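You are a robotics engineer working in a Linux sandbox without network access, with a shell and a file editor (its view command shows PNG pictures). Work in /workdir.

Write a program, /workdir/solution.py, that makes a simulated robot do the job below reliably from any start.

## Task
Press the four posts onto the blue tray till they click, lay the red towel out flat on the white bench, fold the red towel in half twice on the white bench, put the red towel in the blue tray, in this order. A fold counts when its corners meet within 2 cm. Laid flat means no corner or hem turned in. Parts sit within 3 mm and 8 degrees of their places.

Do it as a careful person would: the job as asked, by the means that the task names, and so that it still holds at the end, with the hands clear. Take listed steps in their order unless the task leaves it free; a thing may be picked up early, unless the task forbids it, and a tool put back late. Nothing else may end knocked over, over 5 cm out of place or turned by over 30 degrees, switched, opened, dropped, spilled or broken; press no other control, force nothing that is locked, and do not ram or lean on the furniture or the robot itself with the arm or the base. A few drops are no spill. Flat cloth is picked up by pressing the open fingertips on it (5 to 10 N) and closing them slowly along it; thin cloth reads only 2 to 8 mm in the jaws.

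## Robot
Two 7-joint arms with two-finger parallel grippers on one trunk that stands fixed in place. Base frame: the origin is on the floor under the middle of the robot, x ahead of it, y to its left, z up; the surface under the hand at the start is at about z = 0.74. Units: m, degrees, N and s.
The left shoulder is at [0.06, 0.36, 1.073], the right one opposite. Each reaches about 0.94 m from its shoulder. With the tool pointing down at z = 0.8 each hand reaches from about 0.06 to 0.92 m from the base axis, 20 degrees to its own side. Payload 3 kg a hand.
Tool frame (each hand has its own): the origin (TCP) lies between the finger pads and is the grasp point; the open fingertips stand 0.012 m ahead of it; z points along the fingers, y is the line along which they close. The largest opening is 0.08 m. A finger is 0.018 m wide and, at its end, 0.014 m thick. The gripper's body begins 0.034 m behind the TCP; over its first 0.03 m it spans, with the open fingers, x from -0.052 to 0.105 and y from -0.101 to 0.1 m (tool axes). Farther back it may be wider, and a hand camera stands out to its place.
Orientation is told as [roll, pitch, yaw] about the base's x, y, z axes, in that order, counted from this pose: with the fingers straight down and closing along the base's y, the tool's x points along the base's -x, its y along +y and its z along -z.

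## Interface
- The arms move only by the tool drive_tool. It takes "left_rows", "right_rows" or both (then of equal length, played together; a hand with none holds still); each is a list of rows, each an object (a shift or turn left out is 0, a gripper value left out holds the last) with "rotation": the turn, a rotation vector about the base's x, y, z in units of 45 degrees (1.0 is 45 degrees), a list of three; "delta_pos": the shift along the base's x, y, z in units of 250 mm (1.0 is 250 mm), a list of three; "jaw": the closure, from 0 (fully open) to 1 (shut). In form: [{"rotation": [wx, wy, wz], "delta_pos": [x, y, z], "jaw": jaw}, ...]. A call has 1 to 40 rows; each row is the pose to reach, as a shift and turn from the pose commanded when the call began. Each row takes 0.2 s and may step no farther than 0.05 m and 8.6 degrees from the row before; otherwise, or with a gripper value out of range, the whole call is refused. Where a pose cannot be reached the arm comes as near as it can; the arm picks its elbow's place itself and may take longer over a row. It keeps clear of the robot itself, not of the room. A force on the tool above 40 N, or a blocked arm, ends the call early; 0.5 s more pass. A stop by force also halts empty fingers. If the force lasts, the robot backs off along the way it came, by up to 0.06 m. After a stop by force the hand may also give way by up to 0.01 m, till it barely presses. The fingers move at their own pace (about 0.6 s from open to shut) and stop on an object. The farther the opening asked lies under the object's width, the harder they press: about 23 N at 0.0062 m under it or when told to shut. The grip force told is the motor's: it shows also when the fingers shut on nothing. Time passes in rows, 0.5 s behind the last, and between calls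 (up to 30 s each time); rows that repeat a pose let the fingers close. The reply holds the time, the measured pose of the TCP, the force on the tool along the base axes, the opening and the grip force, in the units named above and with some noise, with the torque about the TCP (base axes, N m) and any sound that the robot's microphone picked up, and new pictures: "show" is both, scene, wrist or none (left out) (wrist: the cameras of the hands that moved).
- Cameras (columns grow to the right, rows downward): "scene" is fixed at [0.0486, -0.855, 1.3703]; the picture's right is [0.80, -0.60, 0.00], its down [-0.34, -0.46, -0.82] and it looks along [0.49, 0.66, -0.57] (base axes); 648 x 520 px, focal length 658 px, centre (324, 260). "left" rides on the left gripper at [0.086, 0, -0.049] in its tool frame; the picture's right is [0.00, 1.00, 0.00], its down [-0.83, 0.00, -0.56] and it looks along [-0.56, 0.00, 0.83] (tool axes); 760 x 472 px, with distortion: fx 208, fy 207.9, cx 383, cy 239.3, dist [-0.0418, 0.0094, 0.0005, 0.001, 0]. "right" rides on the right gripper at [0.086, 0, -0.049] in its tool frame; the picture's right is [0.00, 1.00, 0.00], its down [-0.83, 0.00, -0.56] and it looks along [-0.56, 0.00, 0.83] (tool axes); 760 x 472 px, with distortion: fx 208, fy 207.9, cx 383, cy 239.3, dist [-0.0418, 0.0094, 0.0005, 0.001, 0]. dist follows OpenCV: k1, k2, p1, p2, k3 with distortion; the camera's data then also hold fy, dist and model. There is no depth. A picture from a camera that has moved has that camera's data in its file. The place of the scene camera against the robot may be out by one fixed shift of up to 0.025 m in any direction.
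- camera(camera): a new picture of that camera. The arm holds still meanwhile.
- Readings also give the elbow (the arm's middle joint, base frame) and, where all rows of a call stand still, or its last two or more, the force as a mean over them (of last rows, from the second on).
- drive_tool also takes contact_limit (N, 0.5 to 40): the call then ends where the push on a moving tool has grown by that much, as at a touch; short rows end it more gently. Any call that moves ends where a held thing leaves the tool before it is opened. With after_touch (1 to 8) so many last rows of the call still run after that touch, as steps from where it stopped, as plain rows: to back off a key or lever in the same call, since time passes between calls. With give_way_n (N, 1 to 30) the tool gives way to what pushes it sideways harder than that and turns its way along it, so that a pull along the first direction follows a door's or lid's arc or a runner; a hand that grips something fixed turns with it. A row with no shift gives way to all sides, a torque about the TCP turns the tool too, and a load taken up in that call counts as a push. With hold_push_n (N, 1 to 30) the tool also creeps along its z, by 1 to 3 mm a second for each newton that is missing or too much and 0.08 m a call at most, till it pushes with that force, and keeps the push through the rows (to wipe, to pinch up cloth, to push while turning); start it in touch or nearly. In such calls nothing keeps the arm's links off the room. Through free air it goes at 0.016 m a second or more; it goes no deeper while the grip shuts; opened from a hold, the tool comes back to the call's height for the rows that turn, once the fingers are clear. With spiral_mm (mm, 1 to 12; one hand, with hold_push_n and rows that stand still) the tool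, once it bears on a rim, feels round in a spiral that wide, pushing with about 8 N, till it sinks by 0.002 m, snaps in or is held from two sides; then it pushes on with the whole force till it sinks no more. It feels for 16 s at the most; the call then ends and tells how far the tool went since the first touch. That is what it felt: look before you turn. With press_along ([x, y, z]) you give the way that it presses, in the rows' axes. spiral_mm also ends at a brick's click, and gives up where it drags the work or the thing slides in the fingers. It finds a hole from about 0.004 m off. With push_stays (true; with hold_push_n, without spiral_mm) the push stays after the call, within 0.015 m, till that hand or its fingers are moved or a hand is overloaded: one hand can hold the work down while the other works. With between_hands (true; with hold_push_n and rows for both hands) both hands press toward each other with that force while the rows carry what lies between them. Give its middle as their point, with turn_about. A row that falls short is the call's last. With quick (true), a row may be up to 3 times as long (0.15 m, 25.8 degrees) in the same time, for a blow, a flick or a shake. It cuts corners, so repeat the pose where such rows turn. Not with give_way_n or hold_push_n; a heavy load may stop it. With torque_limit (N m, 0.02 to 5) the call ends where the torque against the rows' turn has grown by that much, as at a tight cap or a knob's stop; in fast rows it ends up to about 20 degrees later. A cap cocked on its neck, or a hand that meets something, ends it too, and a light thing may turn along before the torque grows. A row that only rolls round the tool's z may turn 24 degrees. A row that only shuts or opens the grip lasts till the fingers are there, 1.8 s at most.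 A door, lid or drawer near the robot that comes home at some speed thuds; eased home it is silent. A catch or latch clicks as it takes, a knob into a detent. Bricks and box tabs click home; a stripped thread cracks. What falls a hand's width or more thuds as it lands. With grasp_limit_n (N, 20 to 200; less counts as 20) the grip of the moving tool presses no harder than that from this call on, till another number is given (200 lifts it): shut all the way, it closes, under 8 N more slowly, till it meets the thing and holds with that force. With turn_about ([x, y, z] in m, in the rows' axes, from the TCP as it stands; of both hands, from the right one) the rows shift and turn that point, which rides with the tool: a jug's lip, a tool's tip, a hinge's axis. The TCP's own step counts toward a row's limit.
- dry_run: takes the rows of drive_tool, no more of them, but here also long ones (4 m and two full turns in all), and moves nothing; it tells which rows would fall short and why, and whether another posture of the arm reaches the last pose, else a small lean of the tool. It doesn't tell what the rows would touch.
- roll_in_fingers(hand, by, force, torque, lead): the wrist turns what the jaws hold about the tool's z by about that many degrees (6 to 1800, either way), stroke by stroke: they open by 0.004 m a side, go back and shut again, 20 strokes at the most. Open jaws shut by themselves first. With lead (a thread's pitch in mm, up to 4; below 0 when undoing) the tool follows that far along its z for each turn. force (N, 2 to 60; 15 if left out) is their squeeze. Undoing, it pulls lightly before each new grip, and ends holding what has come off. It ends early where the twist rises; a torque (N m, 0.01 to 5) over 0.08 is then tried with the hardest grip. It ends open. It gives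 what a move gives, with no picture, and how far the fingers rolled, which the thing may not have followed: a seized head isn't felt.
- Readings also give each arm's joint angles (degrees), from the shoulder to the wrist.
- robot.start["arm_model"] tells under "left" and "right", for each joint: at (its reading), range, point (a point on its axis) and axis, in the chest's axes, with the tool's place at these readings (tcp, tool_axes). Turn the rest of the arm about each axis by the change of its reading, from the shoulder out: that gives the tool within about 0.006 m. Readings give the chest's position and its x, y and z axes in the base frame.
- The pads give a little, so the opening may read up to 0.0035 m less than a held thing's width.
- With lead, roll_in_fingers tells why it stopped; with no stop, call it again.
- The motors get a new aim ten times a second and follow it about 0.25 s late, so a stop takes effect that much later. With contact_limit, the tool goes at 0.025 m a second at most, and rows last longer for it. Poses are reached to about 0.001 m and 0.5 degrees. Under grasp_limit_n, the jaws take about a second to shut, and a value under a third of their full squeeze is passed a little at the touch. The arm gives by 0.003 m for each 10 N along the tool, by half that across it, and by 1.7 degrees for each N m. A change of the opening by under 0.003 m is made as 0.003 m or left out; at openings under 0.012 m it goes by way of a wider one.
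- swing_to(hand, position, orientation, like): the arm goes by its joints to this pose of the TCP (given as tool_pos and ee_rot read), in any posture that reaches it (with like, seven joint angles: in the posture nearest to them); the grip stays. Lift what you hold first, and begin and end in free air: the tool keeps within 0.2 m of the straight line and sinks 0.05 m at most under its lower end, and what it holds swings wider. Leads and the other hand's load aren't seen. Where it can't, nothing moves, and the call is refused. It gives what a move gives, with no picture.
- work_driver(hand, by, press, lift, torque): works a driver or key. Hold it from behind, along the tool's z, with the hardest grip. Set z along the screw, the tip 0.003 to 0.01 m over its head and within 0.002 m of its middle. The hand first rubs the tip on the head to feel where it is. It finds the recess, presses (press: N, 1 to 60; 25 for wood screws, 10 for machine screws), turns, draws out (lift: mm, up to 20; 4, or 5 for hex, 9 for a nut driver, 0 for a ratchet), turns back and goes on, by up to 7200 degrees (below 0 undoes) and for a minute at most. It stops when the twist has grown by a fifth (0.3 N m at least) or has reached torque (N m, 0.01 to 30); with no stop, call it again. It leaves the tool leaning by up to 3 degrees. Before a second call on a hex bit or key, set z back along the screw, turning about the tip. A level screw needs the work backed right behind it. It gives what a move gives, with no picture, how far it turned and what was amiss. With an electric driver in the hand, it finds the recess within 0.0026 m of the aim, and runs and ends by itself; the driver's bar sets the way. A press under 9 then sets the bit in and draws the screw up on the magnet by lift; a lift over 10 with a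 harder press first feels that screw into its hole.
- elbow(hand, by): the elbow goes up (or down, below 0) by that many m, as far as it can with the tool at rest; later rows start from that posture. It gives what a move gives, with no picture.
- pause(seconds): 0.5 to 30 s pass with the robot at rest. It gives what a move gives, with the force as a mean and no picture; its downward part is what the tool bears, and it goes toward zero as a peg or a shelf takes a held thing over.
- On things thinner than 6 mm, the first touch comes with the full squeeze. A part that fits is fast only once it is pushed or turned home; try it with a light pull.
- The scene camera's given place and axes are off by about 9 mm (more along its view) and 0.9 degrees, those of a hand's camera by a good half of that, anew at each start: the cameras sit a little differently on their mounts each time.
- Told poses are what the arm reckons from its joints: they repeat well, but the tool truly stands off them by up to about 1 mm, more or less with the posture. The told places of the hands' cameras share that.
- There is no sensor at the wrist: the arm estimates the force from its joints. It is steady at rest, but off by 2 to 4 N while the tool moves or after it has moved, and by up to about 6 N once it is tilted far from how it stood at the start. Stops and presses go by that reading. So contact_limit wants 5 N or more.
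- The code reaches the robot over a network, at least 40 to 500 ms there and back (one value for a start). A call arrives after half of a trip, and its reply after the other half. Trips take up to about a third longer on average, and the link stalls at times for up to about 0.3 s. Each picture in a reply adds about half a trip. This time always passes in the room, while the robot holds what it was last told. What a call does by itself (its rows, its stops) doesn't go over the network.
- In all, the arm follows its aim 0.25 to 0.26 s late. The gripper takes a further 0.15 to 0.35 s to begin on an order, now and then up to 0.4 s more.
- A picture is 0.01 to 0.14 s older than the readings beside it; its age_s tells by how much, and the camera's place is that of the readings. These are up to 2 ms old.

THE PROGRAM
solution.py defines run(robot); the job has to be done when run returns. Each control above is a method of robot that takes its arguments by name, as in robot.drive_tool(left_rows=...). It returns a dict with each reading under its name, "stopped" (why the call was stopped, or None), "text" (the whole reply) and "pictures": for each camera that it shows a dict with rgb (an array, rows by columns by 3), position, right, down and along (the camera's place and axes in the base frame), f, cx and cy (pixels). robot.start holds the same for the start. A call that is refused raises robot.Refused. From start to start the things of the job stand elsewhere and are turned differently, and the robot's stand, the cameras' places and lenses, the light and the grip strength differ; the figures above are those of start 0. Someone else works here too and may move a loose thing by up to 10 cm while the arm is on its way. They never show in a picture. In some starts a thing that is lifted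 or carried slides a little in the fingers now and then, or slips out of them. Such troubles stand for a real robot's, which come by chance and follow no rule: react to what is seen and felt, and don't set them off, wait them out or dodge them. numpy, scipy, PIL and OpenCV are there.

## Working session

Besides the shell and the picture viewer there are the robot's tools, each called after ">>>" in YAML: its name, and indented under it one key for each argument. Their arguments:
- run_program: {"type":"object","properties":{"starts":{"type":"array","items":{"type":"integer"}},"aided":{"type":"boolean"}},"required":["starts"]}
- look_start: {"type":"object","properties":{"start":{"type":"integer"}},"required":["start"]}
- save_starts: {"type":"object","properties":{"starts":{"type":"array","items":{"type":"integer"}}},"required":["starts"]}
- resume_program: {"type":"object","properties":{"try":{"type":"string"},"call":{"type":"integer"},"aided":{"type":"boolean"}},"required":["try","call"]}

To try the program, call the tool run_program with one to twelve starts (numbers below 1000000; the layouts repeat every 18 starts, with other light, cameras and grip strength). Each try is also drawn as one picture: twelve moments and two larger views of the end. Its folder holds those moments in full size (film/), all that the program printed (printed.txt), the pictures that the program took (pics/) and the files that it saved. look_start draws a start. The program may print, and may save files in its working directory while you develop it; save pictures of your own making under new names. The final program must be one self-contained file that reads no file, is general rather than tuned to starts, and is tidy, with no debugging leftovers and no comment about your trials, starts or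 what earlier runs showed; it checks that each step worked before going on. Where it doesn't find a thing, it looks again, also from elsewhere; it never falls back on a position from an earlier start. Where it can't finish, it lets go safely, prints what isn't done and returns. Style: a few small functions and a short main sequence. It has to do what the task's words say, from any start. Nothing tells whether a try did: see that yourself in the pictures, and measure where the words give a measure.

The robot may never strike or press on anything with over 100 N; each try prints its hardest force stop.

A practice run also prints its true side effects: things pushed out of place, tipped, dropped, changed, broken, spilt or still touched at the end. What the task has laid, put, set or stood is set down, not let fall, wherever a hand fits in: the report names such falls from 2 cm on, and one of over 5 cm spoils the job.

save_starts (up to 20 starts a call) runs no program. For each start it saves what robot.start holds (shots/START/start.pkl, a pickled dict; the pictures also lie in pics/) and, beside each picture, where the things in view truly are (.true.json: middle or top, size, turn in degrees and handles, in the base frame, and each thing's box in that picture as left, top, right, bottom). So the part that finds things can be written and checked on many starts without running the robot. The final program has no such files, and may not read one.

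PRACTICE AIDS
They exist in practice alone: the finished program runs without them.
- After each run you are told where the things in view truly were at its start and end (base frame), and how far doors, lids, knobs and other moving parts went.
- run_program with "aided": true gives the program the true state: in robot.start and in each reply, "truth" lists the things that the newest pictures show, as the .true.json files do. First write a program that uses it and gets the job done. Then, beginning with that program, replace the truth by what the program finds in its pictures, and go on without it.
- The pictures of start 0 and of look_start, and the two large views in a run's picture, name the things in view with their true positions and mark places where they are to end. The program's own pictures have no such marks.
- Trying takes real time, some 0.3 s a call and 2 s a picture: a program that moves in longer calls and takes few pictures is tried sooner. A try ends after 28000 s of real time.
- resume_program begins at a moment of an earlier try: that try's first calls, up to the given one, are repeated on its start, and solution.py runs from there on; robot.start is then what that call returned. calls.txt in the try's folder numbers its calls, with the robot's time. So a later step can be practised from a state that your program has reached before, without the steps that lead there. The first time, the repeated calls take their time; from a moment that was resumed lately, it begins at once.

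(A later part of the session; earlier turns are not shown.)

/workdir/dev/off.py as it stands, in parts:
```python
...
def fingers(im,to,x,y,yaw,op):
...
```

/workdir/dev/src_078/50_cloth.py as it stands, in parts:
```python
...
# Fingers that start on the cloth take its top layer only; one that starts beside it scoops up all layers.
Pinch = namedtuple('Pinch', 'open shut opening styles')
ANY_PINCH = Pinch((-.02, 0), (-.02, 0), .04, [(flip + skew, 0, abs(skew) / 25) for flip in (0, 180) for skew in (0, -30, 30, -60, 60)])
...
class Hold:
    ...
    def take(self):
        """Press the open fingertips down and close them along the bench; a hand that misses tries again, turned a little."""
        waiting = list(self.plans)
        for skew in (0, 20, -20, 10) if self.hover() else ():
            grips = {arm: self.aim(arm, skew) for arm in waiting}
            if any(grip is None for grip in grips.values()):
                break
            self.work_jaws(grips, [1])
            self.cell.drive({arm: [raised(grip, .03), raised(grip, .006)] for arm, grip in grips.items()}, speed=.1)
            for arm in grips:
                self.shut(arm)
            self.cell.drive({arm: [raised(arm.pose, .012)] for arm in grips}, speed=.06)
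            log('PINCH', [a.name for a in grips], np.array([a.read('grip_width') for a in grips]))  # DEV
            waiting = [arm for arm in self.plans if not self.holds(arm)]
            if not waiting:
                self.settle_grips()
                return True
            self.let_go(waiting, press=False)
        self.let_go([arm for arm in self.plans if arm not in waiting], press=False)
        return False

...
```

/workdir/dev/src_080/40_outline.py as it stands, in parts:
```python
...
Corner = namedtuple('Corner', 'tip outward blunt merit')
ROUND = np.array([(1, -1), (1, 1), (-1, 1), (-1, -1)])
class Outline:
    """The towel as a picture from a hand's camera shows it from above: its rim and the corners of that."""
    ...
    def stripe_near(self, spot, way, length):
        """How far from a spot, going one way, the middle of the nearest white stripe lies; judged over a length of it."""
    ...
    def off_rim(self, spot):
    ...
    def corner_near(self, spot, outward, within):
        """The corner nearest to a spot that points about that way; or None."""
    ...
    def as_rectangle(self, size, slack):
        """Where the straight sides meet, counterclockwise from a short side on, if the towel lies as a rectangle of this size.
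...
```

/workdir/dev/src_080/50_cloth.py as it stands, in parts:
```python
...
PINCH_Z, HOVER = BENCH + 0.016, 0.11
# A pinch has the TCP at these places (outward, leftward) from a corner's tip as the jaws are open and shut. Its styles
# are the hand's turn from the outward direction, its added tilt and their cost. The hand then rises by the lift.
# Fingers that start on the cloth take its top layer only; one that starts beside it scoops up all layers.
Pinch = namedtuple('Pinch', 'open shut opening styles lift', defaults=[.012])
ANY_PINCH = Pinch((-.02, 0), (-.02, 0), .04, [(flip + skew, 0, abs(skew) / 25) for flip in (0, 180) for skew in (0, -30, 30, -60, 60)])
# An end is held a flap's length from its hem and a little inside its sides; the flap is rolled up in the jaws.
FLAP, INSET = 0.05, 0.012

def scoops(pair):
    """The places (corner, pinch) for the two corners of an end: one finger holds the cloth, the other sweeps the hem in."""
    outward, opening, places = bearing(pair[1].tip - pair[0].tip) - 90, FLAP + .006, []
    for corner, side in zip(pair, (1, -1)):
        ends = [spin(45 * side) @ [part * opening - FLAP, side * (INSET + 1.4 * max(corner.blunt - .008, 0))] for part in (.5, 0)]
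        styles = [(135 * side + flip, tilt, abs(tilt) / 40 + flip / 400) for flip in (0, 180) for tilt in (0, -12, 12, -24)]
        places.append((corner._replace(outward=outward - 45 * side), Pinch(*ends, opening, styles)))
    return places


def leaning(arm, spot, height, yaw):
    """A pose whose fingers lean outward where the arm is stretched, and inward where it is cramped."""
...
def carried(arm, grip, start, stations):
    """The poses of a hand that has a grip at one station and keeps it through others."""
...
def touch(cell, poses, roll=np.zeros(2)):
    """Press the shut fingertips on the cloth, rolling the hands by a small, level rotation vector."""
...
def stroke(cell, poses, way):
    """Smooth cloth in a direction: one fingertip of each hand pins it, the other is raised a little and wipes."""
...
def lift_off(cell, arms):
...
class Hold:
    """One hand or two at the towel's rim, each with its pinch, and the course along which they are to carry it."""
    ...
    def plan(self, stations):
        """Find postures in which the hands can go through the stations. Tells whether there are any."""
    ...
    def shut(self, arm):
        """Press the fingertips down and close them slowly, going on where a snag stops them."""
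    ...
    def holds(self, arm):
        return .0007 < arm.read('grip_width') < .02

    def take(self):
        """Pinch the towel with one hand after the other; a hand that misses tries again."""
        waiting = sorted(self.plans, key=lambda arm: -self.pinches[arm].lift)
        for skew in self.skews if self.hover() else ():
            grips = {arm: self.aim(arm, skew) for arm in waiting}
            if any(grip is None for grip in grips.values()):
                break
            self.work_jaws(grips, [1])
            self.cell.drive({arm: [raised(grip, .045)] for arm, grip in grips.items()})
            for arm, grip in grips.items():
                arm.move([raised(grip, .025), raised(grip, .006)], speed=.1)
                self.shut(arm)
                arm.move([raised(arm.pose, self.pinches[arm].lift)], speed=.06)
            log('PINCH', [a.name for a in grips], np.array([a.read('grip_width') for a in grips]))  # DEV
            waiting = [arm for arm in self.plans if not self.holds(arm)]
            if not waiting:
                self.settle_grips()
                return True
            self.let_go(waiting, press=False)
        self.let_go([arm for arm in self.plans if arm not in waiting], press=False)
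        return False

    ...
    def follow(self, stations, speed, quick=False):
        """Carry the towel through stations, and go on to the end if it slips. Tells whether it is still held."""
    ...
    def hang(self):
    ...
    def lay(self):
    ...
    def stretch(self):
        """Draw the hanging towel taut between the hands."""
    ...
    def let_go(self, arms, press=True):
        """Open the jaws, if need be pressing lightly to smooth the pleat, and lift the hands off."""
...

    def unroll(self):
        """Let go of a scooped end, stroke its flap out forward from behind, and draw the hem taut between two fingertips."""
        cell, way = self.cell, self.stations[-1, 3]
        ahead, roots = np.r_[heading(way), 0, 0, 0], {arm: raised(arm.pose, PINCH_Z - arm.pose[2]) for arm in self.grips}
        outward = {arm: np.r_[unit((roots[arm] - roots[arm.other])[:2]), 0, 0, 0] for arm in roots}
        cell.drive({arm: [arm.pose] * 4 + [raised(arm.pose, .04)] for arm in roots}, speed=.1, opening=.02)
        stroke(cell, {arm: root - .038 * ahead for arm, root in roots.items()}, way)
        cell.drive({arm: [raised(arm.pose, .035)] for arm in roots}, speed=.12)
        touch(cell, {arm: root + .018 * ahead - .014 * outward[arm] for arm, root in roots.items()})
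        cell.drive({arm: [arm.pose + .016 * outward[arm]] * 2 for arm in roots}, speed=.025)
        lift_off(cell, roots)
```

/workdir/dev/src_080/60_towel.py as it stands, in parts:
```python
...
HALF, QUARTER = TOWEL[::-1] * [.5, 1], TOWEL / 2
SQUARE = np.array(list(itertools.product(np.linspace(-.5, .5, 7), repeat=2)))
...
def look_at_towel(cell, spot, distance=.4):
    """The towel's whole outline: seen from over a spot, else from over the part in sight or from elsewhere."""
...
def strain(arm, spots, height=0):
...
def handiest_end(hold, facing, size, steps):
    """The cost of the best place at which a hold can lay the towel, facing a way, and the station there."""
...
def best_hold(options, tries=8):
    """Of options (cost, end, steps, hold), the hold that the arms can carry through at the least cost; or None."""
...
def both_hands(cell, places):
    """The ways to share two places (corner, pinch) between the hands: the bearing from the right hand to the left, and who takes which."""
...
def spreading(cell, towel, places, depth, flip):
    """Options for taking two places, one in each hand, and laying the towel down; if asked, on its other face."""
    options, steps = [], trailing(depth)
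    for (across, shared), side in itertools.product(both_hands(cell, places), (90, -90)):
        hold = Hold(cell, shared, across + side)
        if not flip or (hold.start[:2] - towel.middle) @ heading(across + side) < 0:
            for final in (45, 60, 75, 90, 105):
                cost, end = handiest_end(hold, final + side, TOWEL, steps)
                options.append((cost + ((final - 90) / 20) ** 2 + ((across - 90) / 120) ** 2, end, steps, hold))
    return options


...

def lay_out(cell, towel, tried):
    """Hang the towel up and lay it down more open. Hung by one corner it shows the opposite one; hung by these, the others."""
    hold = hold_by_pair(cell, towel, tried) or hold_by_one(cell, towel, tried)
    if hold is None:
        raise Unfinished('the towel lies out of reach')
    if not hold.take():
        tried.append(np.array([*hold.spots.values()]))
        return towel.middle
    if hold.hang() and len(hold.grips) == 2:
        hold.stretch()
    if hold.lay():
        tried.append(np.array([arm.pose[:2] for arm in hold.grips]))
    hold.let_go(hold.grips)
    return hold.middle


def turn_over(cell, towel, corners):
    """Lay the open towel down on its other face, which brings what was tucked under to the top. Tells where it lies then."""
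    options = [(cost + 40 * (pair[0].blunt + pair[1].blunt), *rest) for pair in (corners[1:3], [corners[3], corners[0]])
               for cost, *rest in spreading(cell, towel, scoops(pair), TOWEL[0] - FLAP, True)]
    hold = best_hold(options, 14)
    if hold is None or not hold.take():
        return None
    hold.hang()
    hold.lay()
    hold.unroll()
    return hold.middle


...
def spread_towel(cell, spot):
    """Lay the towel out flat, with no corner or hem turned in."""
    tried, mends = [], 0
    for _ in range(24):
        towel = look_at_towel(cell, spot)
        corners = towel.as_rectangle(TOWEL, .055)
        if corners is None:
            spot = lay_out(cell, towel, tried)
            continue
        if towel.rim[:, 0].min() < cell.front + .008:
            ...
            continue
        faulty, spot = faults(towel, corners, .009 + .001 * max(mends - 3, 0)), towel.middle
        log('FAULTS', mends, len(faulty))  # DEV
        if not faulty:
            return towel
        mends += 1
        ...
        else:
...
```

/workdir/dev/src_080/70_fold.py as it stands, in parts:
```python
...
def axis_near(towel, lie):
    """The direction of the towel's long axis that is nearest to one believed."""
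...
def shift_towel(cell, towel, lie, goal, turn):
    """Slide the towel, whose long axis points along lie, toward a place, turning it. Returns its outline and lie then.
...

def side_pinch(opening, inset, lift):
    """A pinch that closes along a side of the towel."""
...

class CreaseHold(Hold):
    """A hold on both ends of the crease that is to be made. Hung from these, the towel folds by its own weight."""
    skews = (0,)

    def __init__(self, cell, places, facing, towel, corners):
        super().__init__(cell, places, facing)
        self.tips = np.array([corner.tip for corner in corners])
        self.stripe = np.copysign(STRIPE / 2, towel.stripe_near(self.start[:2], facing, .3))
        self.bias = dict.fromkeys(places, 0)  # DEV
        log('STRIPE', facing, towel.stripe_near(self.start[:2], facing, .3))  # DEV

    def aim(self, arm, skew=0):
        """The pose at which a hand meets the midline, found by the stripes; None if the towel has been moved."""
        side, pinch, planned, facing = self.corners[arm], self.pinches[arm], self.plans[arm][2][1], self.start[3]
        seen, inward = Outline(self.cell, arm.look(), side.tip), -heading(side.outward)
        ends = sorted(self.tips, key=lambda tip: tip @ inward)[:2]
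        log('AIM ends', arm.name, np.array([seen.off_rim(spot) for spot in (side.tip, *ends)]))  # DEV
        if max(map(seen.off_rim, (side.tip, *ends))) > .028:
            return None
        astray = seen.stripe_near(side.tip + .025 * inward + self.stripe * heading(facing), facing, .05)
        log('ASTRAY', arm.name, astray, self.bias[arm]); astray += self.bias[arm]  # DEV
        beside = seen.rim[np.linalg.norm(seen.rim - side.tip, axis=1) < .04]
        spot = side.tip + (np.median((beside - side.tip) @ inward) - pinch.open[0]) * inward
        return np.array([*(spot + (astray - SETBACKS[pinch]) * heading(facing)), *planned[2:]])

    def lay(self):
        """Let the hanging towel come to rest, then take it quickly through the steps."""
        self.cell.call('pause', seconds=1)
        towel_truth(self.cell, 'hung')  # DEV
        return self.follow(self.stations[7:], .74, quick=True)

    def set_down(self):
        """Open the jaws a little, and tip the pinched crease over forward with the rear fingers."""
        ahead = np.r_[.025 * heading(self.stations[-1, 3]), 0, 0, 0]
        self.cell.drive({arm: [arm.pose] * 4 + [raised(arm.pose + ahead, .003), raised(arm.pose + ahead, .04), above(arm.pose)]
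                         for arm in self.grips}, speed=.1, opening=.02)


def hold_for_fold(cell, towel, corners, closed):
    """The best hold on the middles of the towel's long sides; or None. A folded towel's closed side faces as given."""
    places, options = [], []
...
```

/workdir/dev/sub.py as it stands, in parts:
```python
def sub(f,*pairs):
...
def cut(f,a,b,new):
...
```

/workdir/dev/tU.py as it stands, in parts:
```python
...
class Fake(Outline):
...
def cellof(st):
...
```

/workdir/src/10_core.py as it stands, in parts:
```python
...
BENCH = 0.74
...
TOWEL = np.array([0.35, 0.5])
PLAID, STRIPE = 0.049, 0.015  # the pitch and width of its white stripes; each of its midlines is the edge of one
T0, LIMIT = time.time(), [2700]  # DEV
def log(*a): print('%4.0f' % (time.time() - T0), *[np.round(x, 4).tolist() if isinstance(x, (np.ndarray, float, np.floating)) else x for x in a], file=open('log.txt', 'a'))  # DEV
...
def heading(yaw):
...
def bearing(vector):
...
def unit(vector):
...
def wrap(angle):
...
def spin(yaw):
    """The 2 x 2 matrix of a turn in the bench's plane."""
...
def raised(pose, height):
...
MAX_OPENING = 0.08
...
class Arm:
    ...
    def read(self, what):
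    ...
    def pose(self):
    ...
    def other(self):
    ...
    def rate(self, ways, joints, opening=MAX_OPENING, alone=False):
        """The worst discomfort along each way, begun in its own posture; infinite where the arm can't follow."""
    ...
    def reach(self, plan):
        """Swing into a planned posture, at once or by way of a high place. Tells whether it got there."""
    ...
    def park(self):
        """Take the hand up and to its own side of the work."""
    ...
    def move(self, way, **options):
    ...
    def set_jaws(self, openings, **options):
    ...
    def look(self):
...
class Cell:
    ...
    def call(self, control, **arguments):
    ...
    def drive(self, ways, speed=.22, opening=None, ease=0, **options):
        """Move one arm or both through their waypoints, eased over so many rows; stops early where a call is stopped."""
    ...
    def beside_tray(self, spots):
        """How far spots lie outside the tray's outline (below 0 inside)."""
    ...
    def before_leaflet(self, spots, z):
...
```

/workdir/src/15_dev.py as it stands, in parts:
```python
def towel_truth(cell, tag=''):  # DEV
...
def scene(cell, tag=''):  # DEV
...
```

```bash
cd /workdir; grep -h STAGE runs/06[15]_*/log.txt | head -80 | awk '{printf "%s | ", $0} NR%5==0{print ""}'; echo; python3 dev/sm.py 065; cat dev/sub.py dev/tA3.py
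```

```text
 296 STAGE posts done 174.6 |  387 STAGE posts done 205.5 | 1192 STAGE flat 383.7 | 1371 STAGE fold1 True 425.4 | 1595 STAGE fold2 True 488.8 | 
1955 STAGE done 563.0 |  279 STAGE posts done 154.3 | 1183 STAGE flat 353.3 | 1423 STAGE fold1 True 402.4 | 1630 STAGE fold2 True 444.9 | 
1998 STAGE done 515.7 |  399 STAGE posts done 212.6 | 1723 STAGE flat 536.8 | 1912 STAGE fold1 True 585.3 | 2127 STAGE fold2 True 626.6 | 
2420 STAGE done 690.9 |  260 STAGE posts done 137.9 | 1262 STAGE flat 364.6 | 1457 STAGE fold1 True 409.4 | 1654 STAGE fold2 True 449.8 | 
1983 STAGE done 513.4 |  393 STAGE posts done 221.4 | 2593 STAGE flat 802.5 | 2838 STAGE fold1 True 873.1 | 3017 STAGE fold2 True 923.5 | 
3323 STAGE done 997.8 |  315 STAGE posts done 178.0 | 1321 STAGE flat 427.4 | 1503 STAGE fold1 True 477.4 | 1695 STAGE fold2 True 518.8 | 
2010 STAGE done 583.6 |  358 STAGE posts done 195.9 | 2990 STAGE flat 872.5 | 3758 STAGE fold1 True 1083.0 | 3927 STAGE fold2 True 1129.2 | 
 297 STAGE posts done 155.6 | 2123 STAGE flat 576.9 | 2327 STAGE fold1 True 630.0 | 2545 STAGE fold2 True 678.2 | 3029 STAGE done 816.8 | 
 312 STAGE posts done 185.3 |  992 STAGE flat 349.1 | 1198 STAGE fold1 True 400.2 | 1395 STAGE fold2 True 445.2 | 1708 STAGE done 523.0 | 
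 332 STAGE posts done 191.0 | 2476 STAGE flat 733.4 | 2657 STAGE fold1 True 786.0 | 2851 STAGE fold2 True 829.3 | 3068 STAGE done 894.7 | 
 466 STAGE posts done 249.0 | 1415 STAGE flat 476.1 | 1645 STAGE fold1 True 549.9 | 2080 STAGE fold2 True 615.2 | 2612 STAGE done 691.0 | 
 364 STAGE posts done 209.4 | 1456 STAGE flat 491.4 | 1652 STAGE fold1 True 556.6 | 2177 STAGE fold2 True 617.4 | 2647 STAGE done 690.4 | 
 326 STAGE posts done 179.5 | 1417 STAGE flat 454.9 | 1641 STAGE fold1 True 522.0 | 2011 STAGE fold2 True 581.0 |  303 STAGE posts done 164.6 | 
1265 STAGE flat 368.6 | 1493 STAGE fold1 True 431.6 | 1710 STAGE fold2 True 486.9 | 2216 STAGE done 554.8 |  274 STAGE posts done 154.7 | 
2796 STAGE flat 750.8 | 2972 STAGE fold1 True 812.0 |  273 STAGE posts done 148.4 |  299 STAGE posts done 167.8 | 2783 STAGE flat 747.6 | 
2978 STAGE fold1 True 820.5 |  242 STAGE posts done 135.2 |  313 STAGE posts done 178.6 | 1247 STAGE flat 440.2 | 1465 STAGE fold1 True 507.1 | 

065_start135 posts@466 .22 .26 .45 .57 .97 F1 .98 F0 
   flat@1415 [340, 505, 346, 515] z[1, 3, 6, 1] F1@1645 True 03:88/88 12:7/11 
   fold2@2080 True [24, 4, 81, 22, 92, 78] max3d 93 sl sl 
   done@2612 691.0 [27, 8, 85, 18, 86, 85] max3d 88
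065_start19 posts@364 .24 .35 .3 miss .37 miss .57 .98 F0 
   flat@1456 [349, 500, 355, 514] z[1, 4, 1, 1] F1@1652 True 03:16/22 12:10/10 
   fold2@2177 True [6, 4, 4, 10, 10, 1] max3d 19 sl sl 
   done@2647 690.4 [3, 6, 4, 8, 5, 3] max3d 16
065_start23 posts@326 .2 miss .41 miss .58 .86 .95 F2 .96 F0 
   flat@1417 [315, 496, 337, 502] z[1, 6, 1, 13] F1@1641 True 03:13/16 12:17/17 
   fold2@2011 True [24, 281, 13, 264, 18, 282] max3d 282 sl sl sl sl sl
065_start26 posts@303 .2 miss miss .37 .54 miss .97 F0 
   flat@1265 [353, 494, 346, 506] z[1, 8, 2, 1] F1@1493 True 03:13/16 12:16/17 
   fold2@1710 True [73, 82, 16, 18, 78, 84] max3d 84 sl sl 
   done@2216 554.8 [17, 33, 103, 22, 91, 101] max3d 103
065_start30 posts@274 .2 miss .31 miss .57 miss .21 .23 .32 .67 miss .96 sl .95 .95 F3 .95 F2 .97 F2 .98 F2 .98 F0 
   flat@2796 [327, 499, 332, 503] z[1, 21, 4, 13] F1@2972 True 03:27/27 12:25/25
065_start35 posts@273 .24 .48 miss .35 .37 .3 miss .3 .67 .91 F3 .92 F3 .44 .59 miss
065_start36 posts@299 .22 .34 .32 .24 .24 .24 miss .27 .35 .19 .32 .33 .65 miss .94 F3 .94 F0 
   flat@2783 [342, 482, 340, 496] z[15, 1, 1, 1] F1@2978 True 03:3/3 12:14/17
065_start43 posts@242 .25 .39 .6 .45 .58 .47 .33 .48 .58 .59 .52 .4 .59 miss
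065_start46 posts@313 .2 .4 .58 .96 F2 .97 F1 .98 F1 .98 F0 
   flat@1247 [353, 513, 337, 512] z[3, 1, 7, 16] F1@1465 True 03:3/3 12:11/11 
   fold2@1672 True [21, 17, 23, 10, 12, 21] max3d 27 sl sl 
   done@2110 633.1 [22, 18, 20, 6, 15, 17] max3d 28
065_start47 posts@326 .22 .22 .29 .36 .65 miss .26 .3 miss .59 .97 F0 
   flat@2173 [330, 504, 352, 511] z[10, 16, 6, 1] F1@2634 True 03:9/10 12:16/16 
   fold2@2930 True [12, 33, 7, 21, 16, 37] max3d 38 sl
065_start49 posts@350 .21 .39 .49 .27 miss miss miss miss .26 .32 .29 .77 .52 .26 .4 miss .67
065_start50 posts@317 .23 .38 .57 .59 miss .46 .54 .43 .54 .51 .54 .96 F2
def sub(f,*pairs):
    f='/workdir/src/'+f; s=open(f).read()
    for a,b in zip(pairs[::2],pairs[1::2]):
        assert s.count(a)==1,(f,a,s.count(a)); s=s.replace(a,b)
    open(f,'w').write(s)
def cut(f,a,b,new):
    f='/workdir/src/'+f; s=open(f).read(); i=s.index(a); j=s.index(b,i) if b else len(s)
    open(f,'w').write(s[:i]+new+s[j:])
import sys,glob,re,ast,numpy as np
np.set_printoptions(suppress=True,linewidth=200)
def tr(l): m=re.search(r'(\[\[.*\]\]) (\S+)',l); return np.array(ast.literal_eval(m.group(1)))
pats=sys.argv[2:] or ['06[15]']
for d in sorted(sum([glob.glob('/workdir/runs/%s_*'%p) for p in pats],[])):
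    L=open(d+'/log.txt').read().split('\n')
    for i,l in enumerate(L):
        if 'STAGE fold'+sys.argv[1] not in l: continue
        seg=L[:i]; k=[j for j,x in enumerate(seg) if 'TOWEL taken' in x]
        if not k: continue
        k=k[-1]; pre=[x for x in seg[:k] if 'TOWEL seen' in x][-1]; pin=[x for x in seg[:k] if 'PINCH' in x][-1]
        st={'pre':tr(pre)}
        for x in seg[k:]:
            if ' TOWEL ' in x: st[x.split()[2]]=tr(x)
        if 'seen' not in st: continue
        mv=np.linalg.norm((st['seen']-st['pre'])[:,:2],axis=1)
        if sys.argv[1]=='2':
            car=[0,3] if mv[[0,3]].sum()>mv[[1,2]].sum() else [1,2]; rest=[j for j in range(4) if j not in car]
            car=sorted(car,key=lambda j:-st['pre'][j,2]); rest=[{0:1,1:0,2:3,3:2}[j] for j in car]
            u=(st['pre'][rest].mean(0)-st['pre'][car].mean(0))[:2]; u/=np.linalg.norm(u); v=np.array([-u[1],u[0]])
            mid=np.array(ast.literal_eval(re.search(r'(\[[^\]]*\])',[x for x in seg[k:] if re.search(r' t \S+ left',x)][0]).group(1)))[:2]
            mid2=np.array(ast.literal_eval(re.search(r'(\[[^\]]*\])',[x for x in seg[k:] if re.search(r' t \S+ right',x)][0]).group(1)))[:2]
            v*=np.sign((st['pre'][:,:2].mean(0)-(mid+mid2)/2)@v); R=np.c_[u,v]
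            openarm='L' if abs((mid-st['pre'][:,:2].mean(0))@v)<.06 else 'R'
            print(d.split('/')[-1],pin.split('PINCH')[1],'open',openarm,'dir',round(np.degrees(np.arctan2(u[1],u[0]))), [x.split('BELOW')[1][:70] for x in seg[k:] if 'BELOW' in x and (('left' in x)==(openarm=='L'))])
            for s,c in st.items():
                f=lambda a,b:(1000*(c[a]-c[b])[:2]@R).round().astype(int)
                print('   %9s'%s,'car top-bot',f(car[0],car[1]),'rest top-bot',f(rest[0],rest[1]),*(['| carT-restT',f(car[0],rest[0]),'carB-restB',f(car[1],rest[1])] if s not in('pre','taken') else []),'z',(1000*(c[car+rest,2]-.74)).round().astype(int)) if s in('pre','landed','seen') else 0
```

```bash
cd /workdir; cat > dev/e83.py <<'EOF'
exec(open('/workdir/dev/sub.py').read())
sub('50_cloth.py',
"their cost. The hand then rises by the lift.", "their cost.",
"'open shut opening styles lift', defaults=[.012])", "'open shut opening styles')",
"FLAP, INSET = 0.05, 0.012", "FLAP, INSET = 0.05, 0.014",
"- 90, FLAP + .006, []", "- 90, FLAP + .013, []",
"return .0007 < arm.read('grip_width') < .02", "return .0007 < arm.read('grip_width') < .02 and arm.read('grip_force') > .8",
'''"""Pinch the towel with one hand after the other; a hand that misses tries again."""
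        waiting = sorted(self.plans, key=lambda arm: -self.pinches[arm].lift)''',
'''"""Press the open fingertips down and close them along the bench; a hand that misses tries again."""
        waiting = list(self.plans)''',
'''            self.cell.drive({arm: [raised(grip, .045)] for arm, grip in grips.items()})
            for arm, grip in grips.items():
                arm.move([raised(grip, .025), raised(grip, .006)], speed=.1)
                self.shut(arm)
                arm.move([raised(arm.pose, self.pinches[arm].lift)], speed=.06)
''','''            self.cell.drive({arm: [raised(grip, .03), raised(grip, .006)] for arm, grip in grips.items()}, speed=.1)
            for arm in grips:
                self.shut(arm)
            self.cell.drive({arm: [raised(arm.pose, .012)] for arm in grips}, speed=.06)
''')
cut('50_cloth.py','    def unroll(self):',None,'''    def tip_over(self, rise):
        """Open the jaws a little, and lay what they held over forward with the rear fingers."""
        ahead = np.r_[.025 * heading(self.stations[-1, 3]), 0, 0, 0]
        self.cell.drive({arm: [arm.pose] * 4 + [raised(arm.pose + ahead, rise), raised(arm.pose + ahead, .045)]
                         for arm in self.grips}, speed=.1, opening=.02)

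    def unroll(self, taut):
        """Let go of a scooped end and stroke its flap out from behind; if asked, draw the hem taut between two fingertips."""
        cell, way = self.cell, self.stations[-1, 3]
        ahead, roots = np.r_[heading(way), 0, 0, 0], {arm: raised(arm.pose, PINCH_Z - arm.pose[2]) for arm in self.grips}
        outward = {arm: np.r_[unit((roots[arm] - roots[arm.other])[:2]), 0, 0, 0] for arm in roots}
        self.tip_over(.014)
        scene(cell, 'released')  # DEV
        stroke(cell, {arm: root - .038 * ahead for arm, root in roots.items()}, way)
        if taut:
            cell.drive({arm: [raised(arm.pose, .035)] for arm in roots}, speed=.12)
            touch(cell, {arm: root + .018 * ahead - .014 * outward[arm] for arm, root in roots.items()})
            cell.drive({arm: [arm.pose + .016 * outward[arm]] * 2 for arm in roots}, speed=.025)
        lift_off(cell, roots)


''')
sub('60_towel.py',
'''    for (across, shared), side in itertools.product(both_hands(cell, places), (90, -90)):
        hold = Hold(cell, shared, across + side)
        if not flip or (hold.start[:2] - towel.middle) @ heading(across + side) < 0:
            for final in (45, 60, 75, 90, 105):
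                cost, end = handiest_end(hold, final + side, TOWEL, steps)
                options.append((cost + ((final - 90) / 20) ** 2 + ((across - 90) / 120) ** 2, end, steps, hold))
''','''    for across, shared in both_hands(cell, places):
        side = 90 if ((places[0][0].tip - towel.middle) @ heading(across + 90) > 0) != flip else -90
        hold = Hold(cell, shared, across + side)
        for final in (45, 60, 70, 80, 90, 100, 110):
            cost, end = handiest_end(hold, final + side, TOWEL, steps)
            options.append((cost + ((final - 90) / 20) ** 2 + ((across - 90) / 120) ** 2, end, steps, hold))
''',
'''def lay_out(cell, towel, tried):''','''def lay_alone(hold, arm):
    """One hand has lost the towel: the other trails it along the bench. Tells where it lies then."""
    cell, yaw = hold.cell, arm.pose[3]
    arm.other.set_jaws([MAX_OPENING / 2])
    arm.other.park()
    spots = [np.array([cell.front + .22, cell.tray[1] + y]) for y in (.35, .55, .75)]
    ways = np.array([[arm.pose, leaning(arm, a, height, yaw + turn), leaning(arm, b, .03, yaw + turn), leaning(arm, b, .003, yaw + turn)]
                     for a, b in itertools.permutations(spots, 2) for height in (.5, .35) for turn in (0, -45, 45)])
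    costs = arm.rate(ways, np.tile(arm.read('joint angles'), (len(ways), 1)), .02)
    costs -= 6 * np.linalg.norm((ways[:, 2] - ways[:, 1])[:, :3], axis=1)
    log('ALONE', arm.name, costs.min(), ways[costs.argmin()])  # DEV
    if np.isinf(costs.min()):
        hold.grips = {arm: hold.grips[arm]}
        hold.lay()
    else:
        arm.move(ways[costs.argmin(), 1:], ease=5)
    hold.let_go([arm], press=False)
    return spots[1]


def lay_out(cell, towel, tried):''',
'''        hold.stretch()
''','''        hold.stretch()
    holding = [arm for arm in hold.grips if hold.holds(arm)]
    if 0 < len(holding) < len(hold.grips):
        return lay_alone(hold, holding[0])
''',
"    hold.unroll()\n","    hold.unroll(taut=True)\n",
".009 + .001 * max(mends - 3, 0)", ".009 + .002 * max(mends - 3, 0)")
cut('70_fold.py','def side_pinch(',None,'''class CreaseHold(Hold):
    """A hold on both ends of the crease that is to be made. Hung from these, the open towel folds by its own weight."""
    skews = (0,)
    pinch = Pinch((-.016, 0), (-.016, 0), .04, [(turn, tilt, abs(tilt) / 40) for turn in (0, 180) for tilt in (0, -12, 12, -24)])
    steps = [(.365, .275), (.265, .235), (.165, .17), (.085, .1), (.035, .05), (.01, .02), (0, .006)]  # a row each

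    def __init__(self, cell, places, facing, towel, corners):
        super().__init__(cell, places, facing)
        self.tips = np.array([corner.tip for corner in corners])
        self.stripe = np.copysign(STRIPE / 2, towel.stripe_near(self.start[:2], facing, .3))
        log('STRIPE', facing, towel.stripe_near(self.start[:2], facing, .3))  # DEV

    @property
    def crease(self):
        return self.stations[-1, 3]

    def aim(self, arm, skew=0):
        """The pose at which a hand meets the midline, found by the stripes; None if the towel has been moved.
        The half that lands underneath falls a little short, and is given that much more."""
        side, planned, facing = self.corners[arm], self.plans[arm][2][1], self.start[3]
        seen, inward = Outline(self.cell, arm.look(), side.tip), -heading(side.outward)
        ends = sorted(self.tips, key=lambda tip: tip @ inward)[:2]
        log('AIM ends', arm.name, np.array([seen.off_rim(spot) for spot in (side.tip, *ends)]))  # DEV
        if max(map(seen.off_rim, (side.tip, *ends))) > .028:
            return None
        astray = seen.stripe_near(side.tip + .025 * inward + self.stripe * heading(facing), facing, .05)
        log('ASTRAY', arm.name, astray)  # DEV
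        beside = seen.rim[np.linalg.norm(seen.rim - side.tip, axis=1) < .04]
        spot = side.tip + (np.median((beside - side.tip) @ inward) - self.pinch.open[0]) * inward
        return np.array([*(spot + (astray - .002) * heading(facing)), *planned[2:]])

    def fold(self):
        """Hang the towel up, let it come to rest and draw it out briskly. Tells whether it stayed in the hands."""
        self.hang()
        self.cell.call('pause', seconds=1)
        towel_truth(self.cell, 'hung')  # DEV
        held = self.follow(self.stations[7:], .74, quick=True)
        self.tip_over(.003)
        lift_off(self.cell, self.grips)
        return held


def hold_by_crease(cell, towel, corners):
    """The best hold on the middles of the open towel's long sides; or None."""
    sides = [Corner((a.tip + b.tip) / 2, bearing(b.tip - a.tip) - 90, 0, 1) for a, b in (corners[1:3], [corners[3], corners[0]])]
    options = []
    for (across, shared), side in itertools.product(both_hands(cell, [(middle, CreaseHold.pinch) for middle in sides]), (90, -90)):
        hold = CreaseHold(cell, shared, across + side, towel, corners)
        for final in np.arange(-15, 200, 15):
            if abs(final - across) < 70:
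                cost, end = handiest_end(hold, final + side, HALF, hold.steps)
                cost += 5 * heading(final)[1] ** 2 + heading(final + side)[1] + ((final - 90) / 90) ** 2
                options.append((cost, end, hold.steps, hold))
    return best_hold(options, 14)


class EndHold(Hold):
    """A hold on an end's two corners, to lift it till half of the towel hangs and carry it over to the other end.
    The hands pull the towel back by so much as they lift it. Closed is the way that an earlier crease faces."""

    def __init__(self, cell, pair, size, pull, closed):
        facing, half = bearing(pair[1].tip - pair[0].tip) + 90, size[1] / 2 - FLAP
        super().__init__(cell, dict(zip((cell.right, cell.left), sorted(scoops(pair), key=lambda place: place[0].tip @ heading(50)))), facing)
        steps = [(0, half + .03), (half + .03) * heading(60), (half, .07), (1.43 * half, .004 if size is TOWEL else .008)]
        self.stations = np.array([self.start + [0, 0, .03, 0],
                                  *(self.start + [*((ahead - pull) * heading(facing)), height, 0] for ahead, height in steps)])
        self.middle = self.stations[-1, :2] + (FLAP - size[1] / 4) * heading(facing)
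        self.bend = self.start[:2] + np.array([(.05 - pull, part * size[0]) for part in (-.5, 0, .5)]) @ spin(facing).T
        self.closed, self.crease = closed, facing + 180

    def meet_corners(self):
        """The poses in which the hands are to come down, by the corners that their cameras show below.
        A closed side stands up from the bench, and so tells wrongly how far aside it lies."""
        station, ahead, aside = self.stations[-1], {}, []
        turn = spin(station[3])
        for arm, grip in self.grips.items():
            spot, slant = carried(arm, grip, self.start, [station])[0][:2], wrap(self.corners[arm].outward - station[3])
            expected = spot + turn @ (spin(slant) @ self.pinches[arm].shut * [1, -1] - [.009, 0])
            below = Outline(self.cell, arm.look(), spot).corner_near(expected, station[3] + slant / 3, .09)
            log('BELOW', arm.name, below and below.tip, below and (below.tip - expected) @ turn, below and below.blunt)  # DEV
            if below:
                ahead[arm], shift = (below.tip - expected) @ turn
                if self.closed is None or heading(self.corners[arm].outward) @ heading(self.closed) < 0:
                    aside.append(shift)
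        shifts = {arm: turn @ [ahead.get(arm, sum(ahead.values())), np.mean(aside or [0])] for arm in self.grips}
        return {arm: carried(arm, grip, self.start, [station + [*shifts[arm], 0, 0]])[0] for arm, grip in self.grips.items()}

    def fold(self):
        """Bring the held end down on the other one. Tells whether it stayed in the hands."""
        ahead = np.r_[heading(self.start[3]), 0, 0, 0]
        self.follow(self.stations[:2], .14)
        held = self.follow(self.stations[2:-1], .14)
        ends = self.meet_corners()
        towel_truth(self.cell, 'near')  # DEV
        self.cell.drive({arm: [raised(end - .02 * ahead, .025), end] for arm, end in ends.items()}, speed=.1, ease=3)
        scene(self.cell, 'landed')  # DEV
        self.unroll(taut=self.closed is None)
        return held


def room_for(cell, spots):
    """How far spots stay on the free part of the bench."""
    return np.min([cell.beside_tray(spots) - .015, cell.before_leaflet(spots, BENCH) - .005, spots[..., 0] - cell.front], axis=(0, -1))


def hold_by_end(cell, pairs, size, closed, pulls=(0, .05, .1, .15, .2)):
    """The best hold on one of some ends; or None. Pulling the towel back may bring its other end into better reach."""
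    holds = [(EndHold(cell, pair, size, pull, closed), pull) for pair in pairs for pull in pulls]
    fitting = [(hold.cost + 5 * pull, hold) for hold, pull in holds if room_for(cell, hold.bend) > 0 and hold.plan(hold.stations)]
    return min(fitting, key=lambda option: option[0], default=(0, None))[1]


def place_for_fold(cell, towel, size, ends):
    """The nearest place in which the towel can be folded well from one of its ends, and the turn that it needs; or None."""
    places, lies = [], ends if size is TOWEL else range(-90, 270, 10)
    for x, y, lie in itertools.product(np.arange(.14, .33, .02), np.arange(.3, .65, .03), lies):
        middle = np.array([cell.front + x, cell.tray[1] + y])
        if room_for(cell, middle + (SQUARE * size[::-1]) @ spin(lie).T) > .01 and (lie + 110) % 180 < 130:
            hands = np.array([sorted(middle + (ahead * size[1] * heading(lie) + np.outer([-.5, .5], size[0] * heading(lie + 90))),
                                     key=lambda spot: spot @ heading(50)) for ahead in (.4, -.25)])
            cost = strain(cell.right, hands[:, 0]).sum() + strain(cell.left, hands[:, 1]).sum()
            turn = min((wrap(lie - end) for end in ends), key=abs)
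            pair = [Corner(tip, 0, 0, 1) for tip in middle + (ROUND[:2] * size[::-1] / 2) @ spin(lie).T]
            places.append((cost + 4 * np.linalg.norm(middle - towel.middle) + abs(turn) / 60, middle, turn, pair))
    for _, middle, turn, pair in sorted(places, key=lambda place: place[0])[:40]:
        hold = hold_by_end(cell, [pair], size, None, (0, .1))
        if hold and hold.cost < 2.2:
            return middle, turn
    return None


def fold_towel(cell, towel, size, lie, ends=(0, 180)):
    """Fold the towel in half: an open one by its crease if the hands reach that, else by the end that its long axis points
    to (0) or by the other (180). Returns its outline and the way that the crease faces, or None."""
    for attempt in range(6):
        lie, corners = axis_near(towel, lie), towel.as_rectangle(size, .04)
        if corners is None:
            return None
        hold = hold_by_crease(cell, towel, corners) if size is TOWEL else None
        if hold is None:
            pairs = [max(corners[:2], corners[2:], key=lambda pair: pair[0].tip @ heading(lie + end)) for end in ends]
            hold = hold_by_end(cell, pairs, size, None if size is TOWEL else lie - 90)
            awkward = hold is None or attempt < 2 and hold.cost > 2.5
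            place = place_for_fold(cell, towel, size, [lie + end for end in ends]) if awkward else None
            log('PLACE', awkward, place)  # DEV
            if place is not None:
                towel, lie = shift_towel(cell, towel, lie, *place)
                continue
        if hold is None:
            if size is TOWEL:
                turn_over(cell, towel, corners)
            return None
        if hold.take():
            towel_truth(cell, 'taken'); log('FOLD BY', type(hold).__name__)  # DEV
            held = hold.fold()
            for a in hold.grips: a.look()  # DEV
            towel_truth(cell, 'folded')  # DEV
            towel = look_at_towel(cell, hold.middle, .33)
            return (towel, hold.crease) if held and towel.as_rectangle(HALF if size is TOWEL else QUARTER, .03) else None
        towel = look_at_towel(cell, towel.middle)
    return None


''')
EOF
python3 dev/e83.py && cp dev/src_078/90_main.py src/90_main.py && sed -i '/^def dev_bias/,$d' src/15_dev.py && cat src/15_dev.py && ./build.sh; tail -30 src/50_cloth.py | head -5
```

```text
def towel_truth(cell, tag=''):  # DEV
    for t in cell.readings.get('truth') or []:  # DEV
        if t['name'] == 'red towel':  # DEV
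            c = np.array(t['own_corners']); d = lambda i, j: round(float(np.linalg.norm((c[i] - c[j])[:2])) * 1000)  # DEV
            log('TOWEL', tag, c, t.get('lies_open'), t.get('top_z'), {f'{i}{j}': d(i, j) for i, j in itertools.combinations(range(4), 2) if d(i, j) < 100 and abs(c[i,2]-c[j,2]) < .1}); cell.mid = np.array(t['centre'][:2]); return c  # DEV
def scene(cell, tag=''):  # DEV
    p = cell.call('camera', camera='scene')['pictures']['scene']; keep('scene', (p, cell.readings.get('truth'), np.zeros(6), np.zeros(5))); return towel_truth(cell, tag)  # DEV
1763 solution.py
        self.settle_grips(.008)
        log('SPAN', np.linalg.norm(left.pose[:2] - right.pose[:2]))  # DEV

    def let_go(self, arms, press=True):
        """Open the jaws, if need be pressing lightly to smooth the pleat, and lift the hands off."""
```

```bash
cd /workdir; cat dev/xb.sh; grep -n "def rest" -A22 dev/x10.py | head -60; cat > dev/tB1.py <<'EOF'
import sys; args=sys.argv[1:]; __name__='x'
exec(open('/workdir/dev/tU.py').read())
for st in map(int,args):
    c=cellof(st)
    for lie in (75,90,105,120):
        for dx in (.19,.23):
            row=[]
            for dy in (.38,.46,.54,.62):
                mid=np.array([c.front+dx,c.tray[1]+dy]); t=Fake(mid,lie,TOWEL)
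                room=room_for(c,mid+(SQUARE*TOWEL[::-1])@spin(lie).T)
                cs=t.corners; sides=[Corner((a.tip+b.tip)/2,bearing(b.tip-a.tip)-90,0,1) for a,b in (cs[1:3],[cs[3],cs[0]])]
                ok=False
                for across,shared in both_hands(c,[(m,CreaseHold.pinch) for m in sides]):
                    h=CreaseHold(c,shared,across+90,t,cs)
                    if h.plan(np.array([h.start+[0,0,.04,0]])): ok=True
                h=hold_by_crease(c,t,cs) if ok else None
                row.append('%.2f r%+.2f %s'%(dy,room,'nogrip' if not ok else 'nocourse' if not h else 'OK %.1f a%d f%d'%(h.cost,h.start[3],h.crease)))
            print(st,'front %.3f trayy %.2f'%(c.front,c.tray[1]),'lie',lie,'dx',dx,' | '.join(row),flush=True)
EOF
nohup python3 dev/tB1.py 7 10 11 14 > /tmp/b1a.txt 2>&1 &
nohup python3 dev/tB1.py 2 4 15 12 8 > /tmp/b1b.txt 2>&1 &
sleep 25; cat /tmp/b1a.txt /tmp/b1b.txt
```

```text
cd /workdir; printf '%s\n' "$@" > dev/queue; cat src/90_main.py dev/x_base.py dev/x10.py > /tmp/m.py; ./build.sh /tmp/m.py
5:def rest(cell):
6-    put_in_tray(cell, *spread_and_fold(cell, mid(cell))); scene(cell, 'end')
7-def unroll(cell, arms, way, back=.038, **k):
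8-    roots = {a: np.array([*a.pose[:2], PINCH_Z, *a.pose[3:]]) for a in arms}
9-    cell.drive({a: [a.pose, a.pose, a.pose] for a in arms}, opening=.02)
10-    cell.drive({a: [raised(a.pose, .04)] for a in arms}, speed=.1)
11-    for a in arms: a.look()
12-    towel_truth(cell, 'opened')
13-    stroke(cell, {a: (r - [*(back * heading(way)), 0, 0, 0], way) for a, r in roots.items()}, **k)
14-    for a in arms: a.look()
15-    towel_truth(cell, 'unrolled')
16-def u1(cell, **k):
17-    LIMIT[0] = 420
18-    unroll(cell, [cell.right, cell.left], 90, **k)
19-    Hold.sweep_out = lambda h: unroll(cell, list(h.grips), h.stations[-1, 3], **k)
20-    t = look_at_towel(cell, cell.mid, .35)
21-    fold_towel(cell, t, HALF, 0, [0] if 0 else [180])
22-def s1(cell, moves, d=.35, fold=None):
23-    LIMIT[0] = 480
24-    t = look_at_towel(cell, mid(cell), d); lie = box_round(t.rim)[3]
25-    for dx, dy, turn in moves:
26-        m = box_round(t.rim)[0]; l0 = lie
27-        t, lie = shift_towel(cell, t, lie, m + [dx, dy], lie + turn); log('SLID got', box_round(t.rim)[0] - m, lie - l0, t.area)
7 front 0.455 trayy -0.24 lie 75 dx 0.19 0.38 r-0.05 nocourse | 0.46 r-0.04 nocourse | 0.54 r-0.04 nogrip | 0.62 r-0.04 nogrip
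7 front 0.455 trayy -0.24 lie 75 dx 0.23 0.38 r-0.05 nogrip | 0.46 r-0.00 nogrip | 0.54 r-0.00 nogrip | 0.62 r-0.00 nogrip
2 front 0.255 trayy 0.02 lie 75 dx 0.19 0.38 r-0.05 nogrip | 0.46 r-0.04 nogrip | 0.54 r-0.04 nogrip | 0.62 r-0.04 nogrip
2 front 0.255 trayy 0.02 lie 75 dx 0.23 0.38 r-0.05 nogrip | 0.46 r-0.00 nogrip | 0.54 r-0.00 nogrip | 0.62 r-0.00 nogrip
2 front 0.255 trayy 0.02 lie 90 dx 0.19 0.38 r-0.01 nogrip | 0.46 r+0.01 nogrip | 0.54 r+0.01 nogrip | 0.62 r+0.01 nogrip
2 front 0.255 trayy 0.02 lie 90 dx 0.23 0.38 r-0.01 nogrip | 0.46 r+0.04 nogrip | 0.54 r+0.05 nogrip | 0.62 r+0.05 nogrip
2 front 0.255 trayy 0.02 lie 105 dx 0.19 0.38 r-0.04 OK 4.3 a105 f150 | 0.46 r-0.04 nogrip | 0.54 r-0.04 nogrip | 0.62 r-0.04 nogrip
2 front 0.255 trayy 0.02 lie 105 dx 0.23 0.38 r-0.04 OK 3.6 a105 f165 | 0.46 r-0.01 nogrip | 0.54 r-0.00 nogrip | 0.62 r-0.00 nogrip
2 front 0.255 trayy 0.02 lie 120 dx 0.19 0.38 r-0.09 OK 1.7 a120 f165 | 0.46 r-0.09 nogrip | 0.54 r-0.09 nogrip | 0.62 r-0.09 nogrip
2 front 0.255 trayy 0.02 lie 120 dx 0.23 0.38 r-0.06 OK 1.0 a120 f165 | 0.46 r-0.05 nogrip | 0.54 r-0.05 nogrip | 0.62 r-0.05 nogrip
```

```bash
cd /workdir; sed -i 's/LIMIT = time.time(), \[2700\]/LIMIT = time.time(), [520]/' src/10_core.py; bash dev/xb.sh "rest, dict()"; grep -n "LIMIT" solution.py | head -3
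```

```text
1967 solution.py
27:T0, LIMIT = time.time(), [520]  # DEV
296:        if time.time() - T0 > LIMIT[0]: raise TimeoutError('real time is up')  # DEV
1800:    LIMIT[0] = 420
```

>>> resume_program:
  try: "011_start1"
  call: 161
  aided: true

```text
start 1: the program ran to its end; ended at 326 s after 0 calls; force stops 0; side effects: none; picture: runs/083_start1/film.png
truly, at the start (base frame, m): blue tray middle [0.63, -0.227, 0.755], turned 88.0 degrees; yellow post middle [0.491, 0.0, 0.75], turned -133.0 degrees; yellow post middle [0.749, 0.073, 0.75], turned 139.0 degrees; yellow post middle [0.622, 0.064, 0.75], turned -41.0 degrees; yellow post middle [0.4, -0.058, 0.75], turned 81.0 degrees; red towel middle [0.621, 0.287, 0.761], its own corners [[0.538, 0.173, 0.741], [0.605, 0.211, 0.742], [0.756, 0.262, 0.741], [0.588, 0.446, 0.741]], 24% lying open; white bench top [0.693, 0.17, 0.74], turned 90.0 degrees; towel tray top [0.63, -0.227, 0.745], turned 88.0 degrees; leaflet middle [0.914, -0.182, 0.873], turned -89.0 degrees
truly, at the end (base frame, m): blue tray middle [0.631, -0.226, 0.755], turned 88.0 degrees; yellow post middle [0.782, -0.344, 0.784], turned -139.0 degrees; yellow post middle [0.474, -0.336, 0.784], turned 48.0 degrees; yellow post middle [0.48, -0.108, 0.784], turned 119.0 degrees; yellow post middle [0.788, -0.116, 0.784], turned 138.0 degrees; red towel middle [0.595, 0.249, 0.741], its own corners [[0.762, 0.512, 0.747], [0.416, 0.498, 0.745], [0.423, -0.009, 0.749], [0.772, 0.007, 0.741]], 97% lying open; white bench top [0.693, 0.17, 0.74], turned 90.0 degrees; towel tray top [0.631, -0.226, 0.745], turned 88.0 degrees
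FAILED
```

```bash
cd /workdir; tail -20 runs/083_start1/log.txt; cat dev/x_base.py | head -40; grep -n "^def \|^class " dev/x10.py
```

```text
 605 VARIANT rest, dict()
 605 Traceback (most recent call last):
  File "solution.py", line 1778, in run
    try: experiment(robot)
         ~~~~~~~~~~^^^^^^^
  File "solution.py", line 1785, in experiment
    cell = setup(robot); f, k = pop(); f(cell, **k)
                                       ~^^^^^^^^^^^
  File "solution.py", line 1789, in rest
    put_in_tray(cell, *spread_and_fold(cell, mid(cell))); scene(cell, 'end')
                                             ~~~^^^^^^
  File "solution.py", line 1787, in mid
    cell.call('camera', camera='scene'); towel_truth(cell); return cell.mid
    ~~~~~~~~~^^^^^^^^^^^^^^^^^^^^^^^^^^
  File "solution.py", line 296, in call
    if time.time() - T0 > LIMIT[0]: raise TimeoutError('real time is up')  # DEV
                                    ^^^^^^^^^^^^^^^^^^^^^^^^^^^^^^^^^^^^^
TimeoutError: real time is up

def truth_cell(robot, st):
    import json
    s = pickle.load(open(f'/workdir/shots/{st % 18}/start.pkl', 'rb'))
    if 'arm_model' not in robot.start:
        robot.start['arm_model'] = s['arm_model']; robot.start.setdefault('chest position', s['chest position'])
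    cell = Cell(robot)
    T = {t['name']: t for c in ('scene', 'left', 'right') for t in json.load(open(f'/workdir/shots/{st % 18}/pics/000_{c}.true.json'))['things']}
    cell.tray = np.array([*T['blue tray']['centre'][:2], T['blue tray']['yaw']])
    cell.front, cell.end = T['white bench']['top'][0] - .338, T['white bench']['top'][1] + .615
    for a in (cell.left, cell.right): a.yaw = a.read('ee_rot')[2]
    return cell
def pop():
    L = open('/workdir/dev/queue').read().split('\n'); open('/workdir/dev/queue', 'w').write('\n'.join(L[1:])); log('VARIANT', L[0]); return eval(L[0])
def run(robot):
    try: experiment(robot)
    except Exception: log(traceback.format_exc()); print('FAILED')
def setup(robot):
    cell = truth_cell(robot, 1); cell.fitted = [0, 1, 2, 3]; cell.leaflet = np.array([.825, -.185, 2])
    cell.left.mount = pickle.load(open('/workdir/runs/010_start1/p028_left.pkl', 'rb'))[2]; cell.right.mount = pickle.load(open('/workdir/runs/010_start1/p019_right.pkl', 'rb'))[2]
    return cell
1:def experiment(robot):
3:def mid(cell):
5:def rest(cell):
7:def unroll(cell, arms, way, back=.038, **k):
16:def u1(cell, **k):
22:def s1(cell, moves, d=.35, fold=None):
29:def f12(cell):
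33:def inch(cell, spot, shift, force=5, wide=.06):
44:def i1(cell):
51:def t1(cell, moves):
64:def hang(cell, towel, size, kinds, drag=(.11, .04), closed=None, finals=None, sweep=.025, only=None, lead=None, shift=0):
103:def PB(opening=.04, inset=.016): return Pinch((-inset, 0), (-inset, 0), opening, [(t, tilt, abs(tilt) / 40) for t in (0, 180) for tilt in (0, -12, 12, -24)])
104:def PC(opening=.04, flap=.034): return Pinch((opening / 2 - flap, 0), (-flap, 0), opening, [(t, tilt, abs(tilt) / 40) for t in (90, -90) for tilt in (0, -12, 12, -24)])
105:def h12(cell, k1=(PB(),), k2=(PB(.05), PC()), two=True, **k):
109:def land(cell, variants, way=90.9, tilt=(24, -8), up=(.15, .2)):
126:def h2(cell, k2, closed=91, free=False, **k):
139:def rolled(cell, legs, way=.5):
151:def ramp(*w, n=4):
175:def swings(cell, variants, way=.5, tilt=(0, -10)):
```

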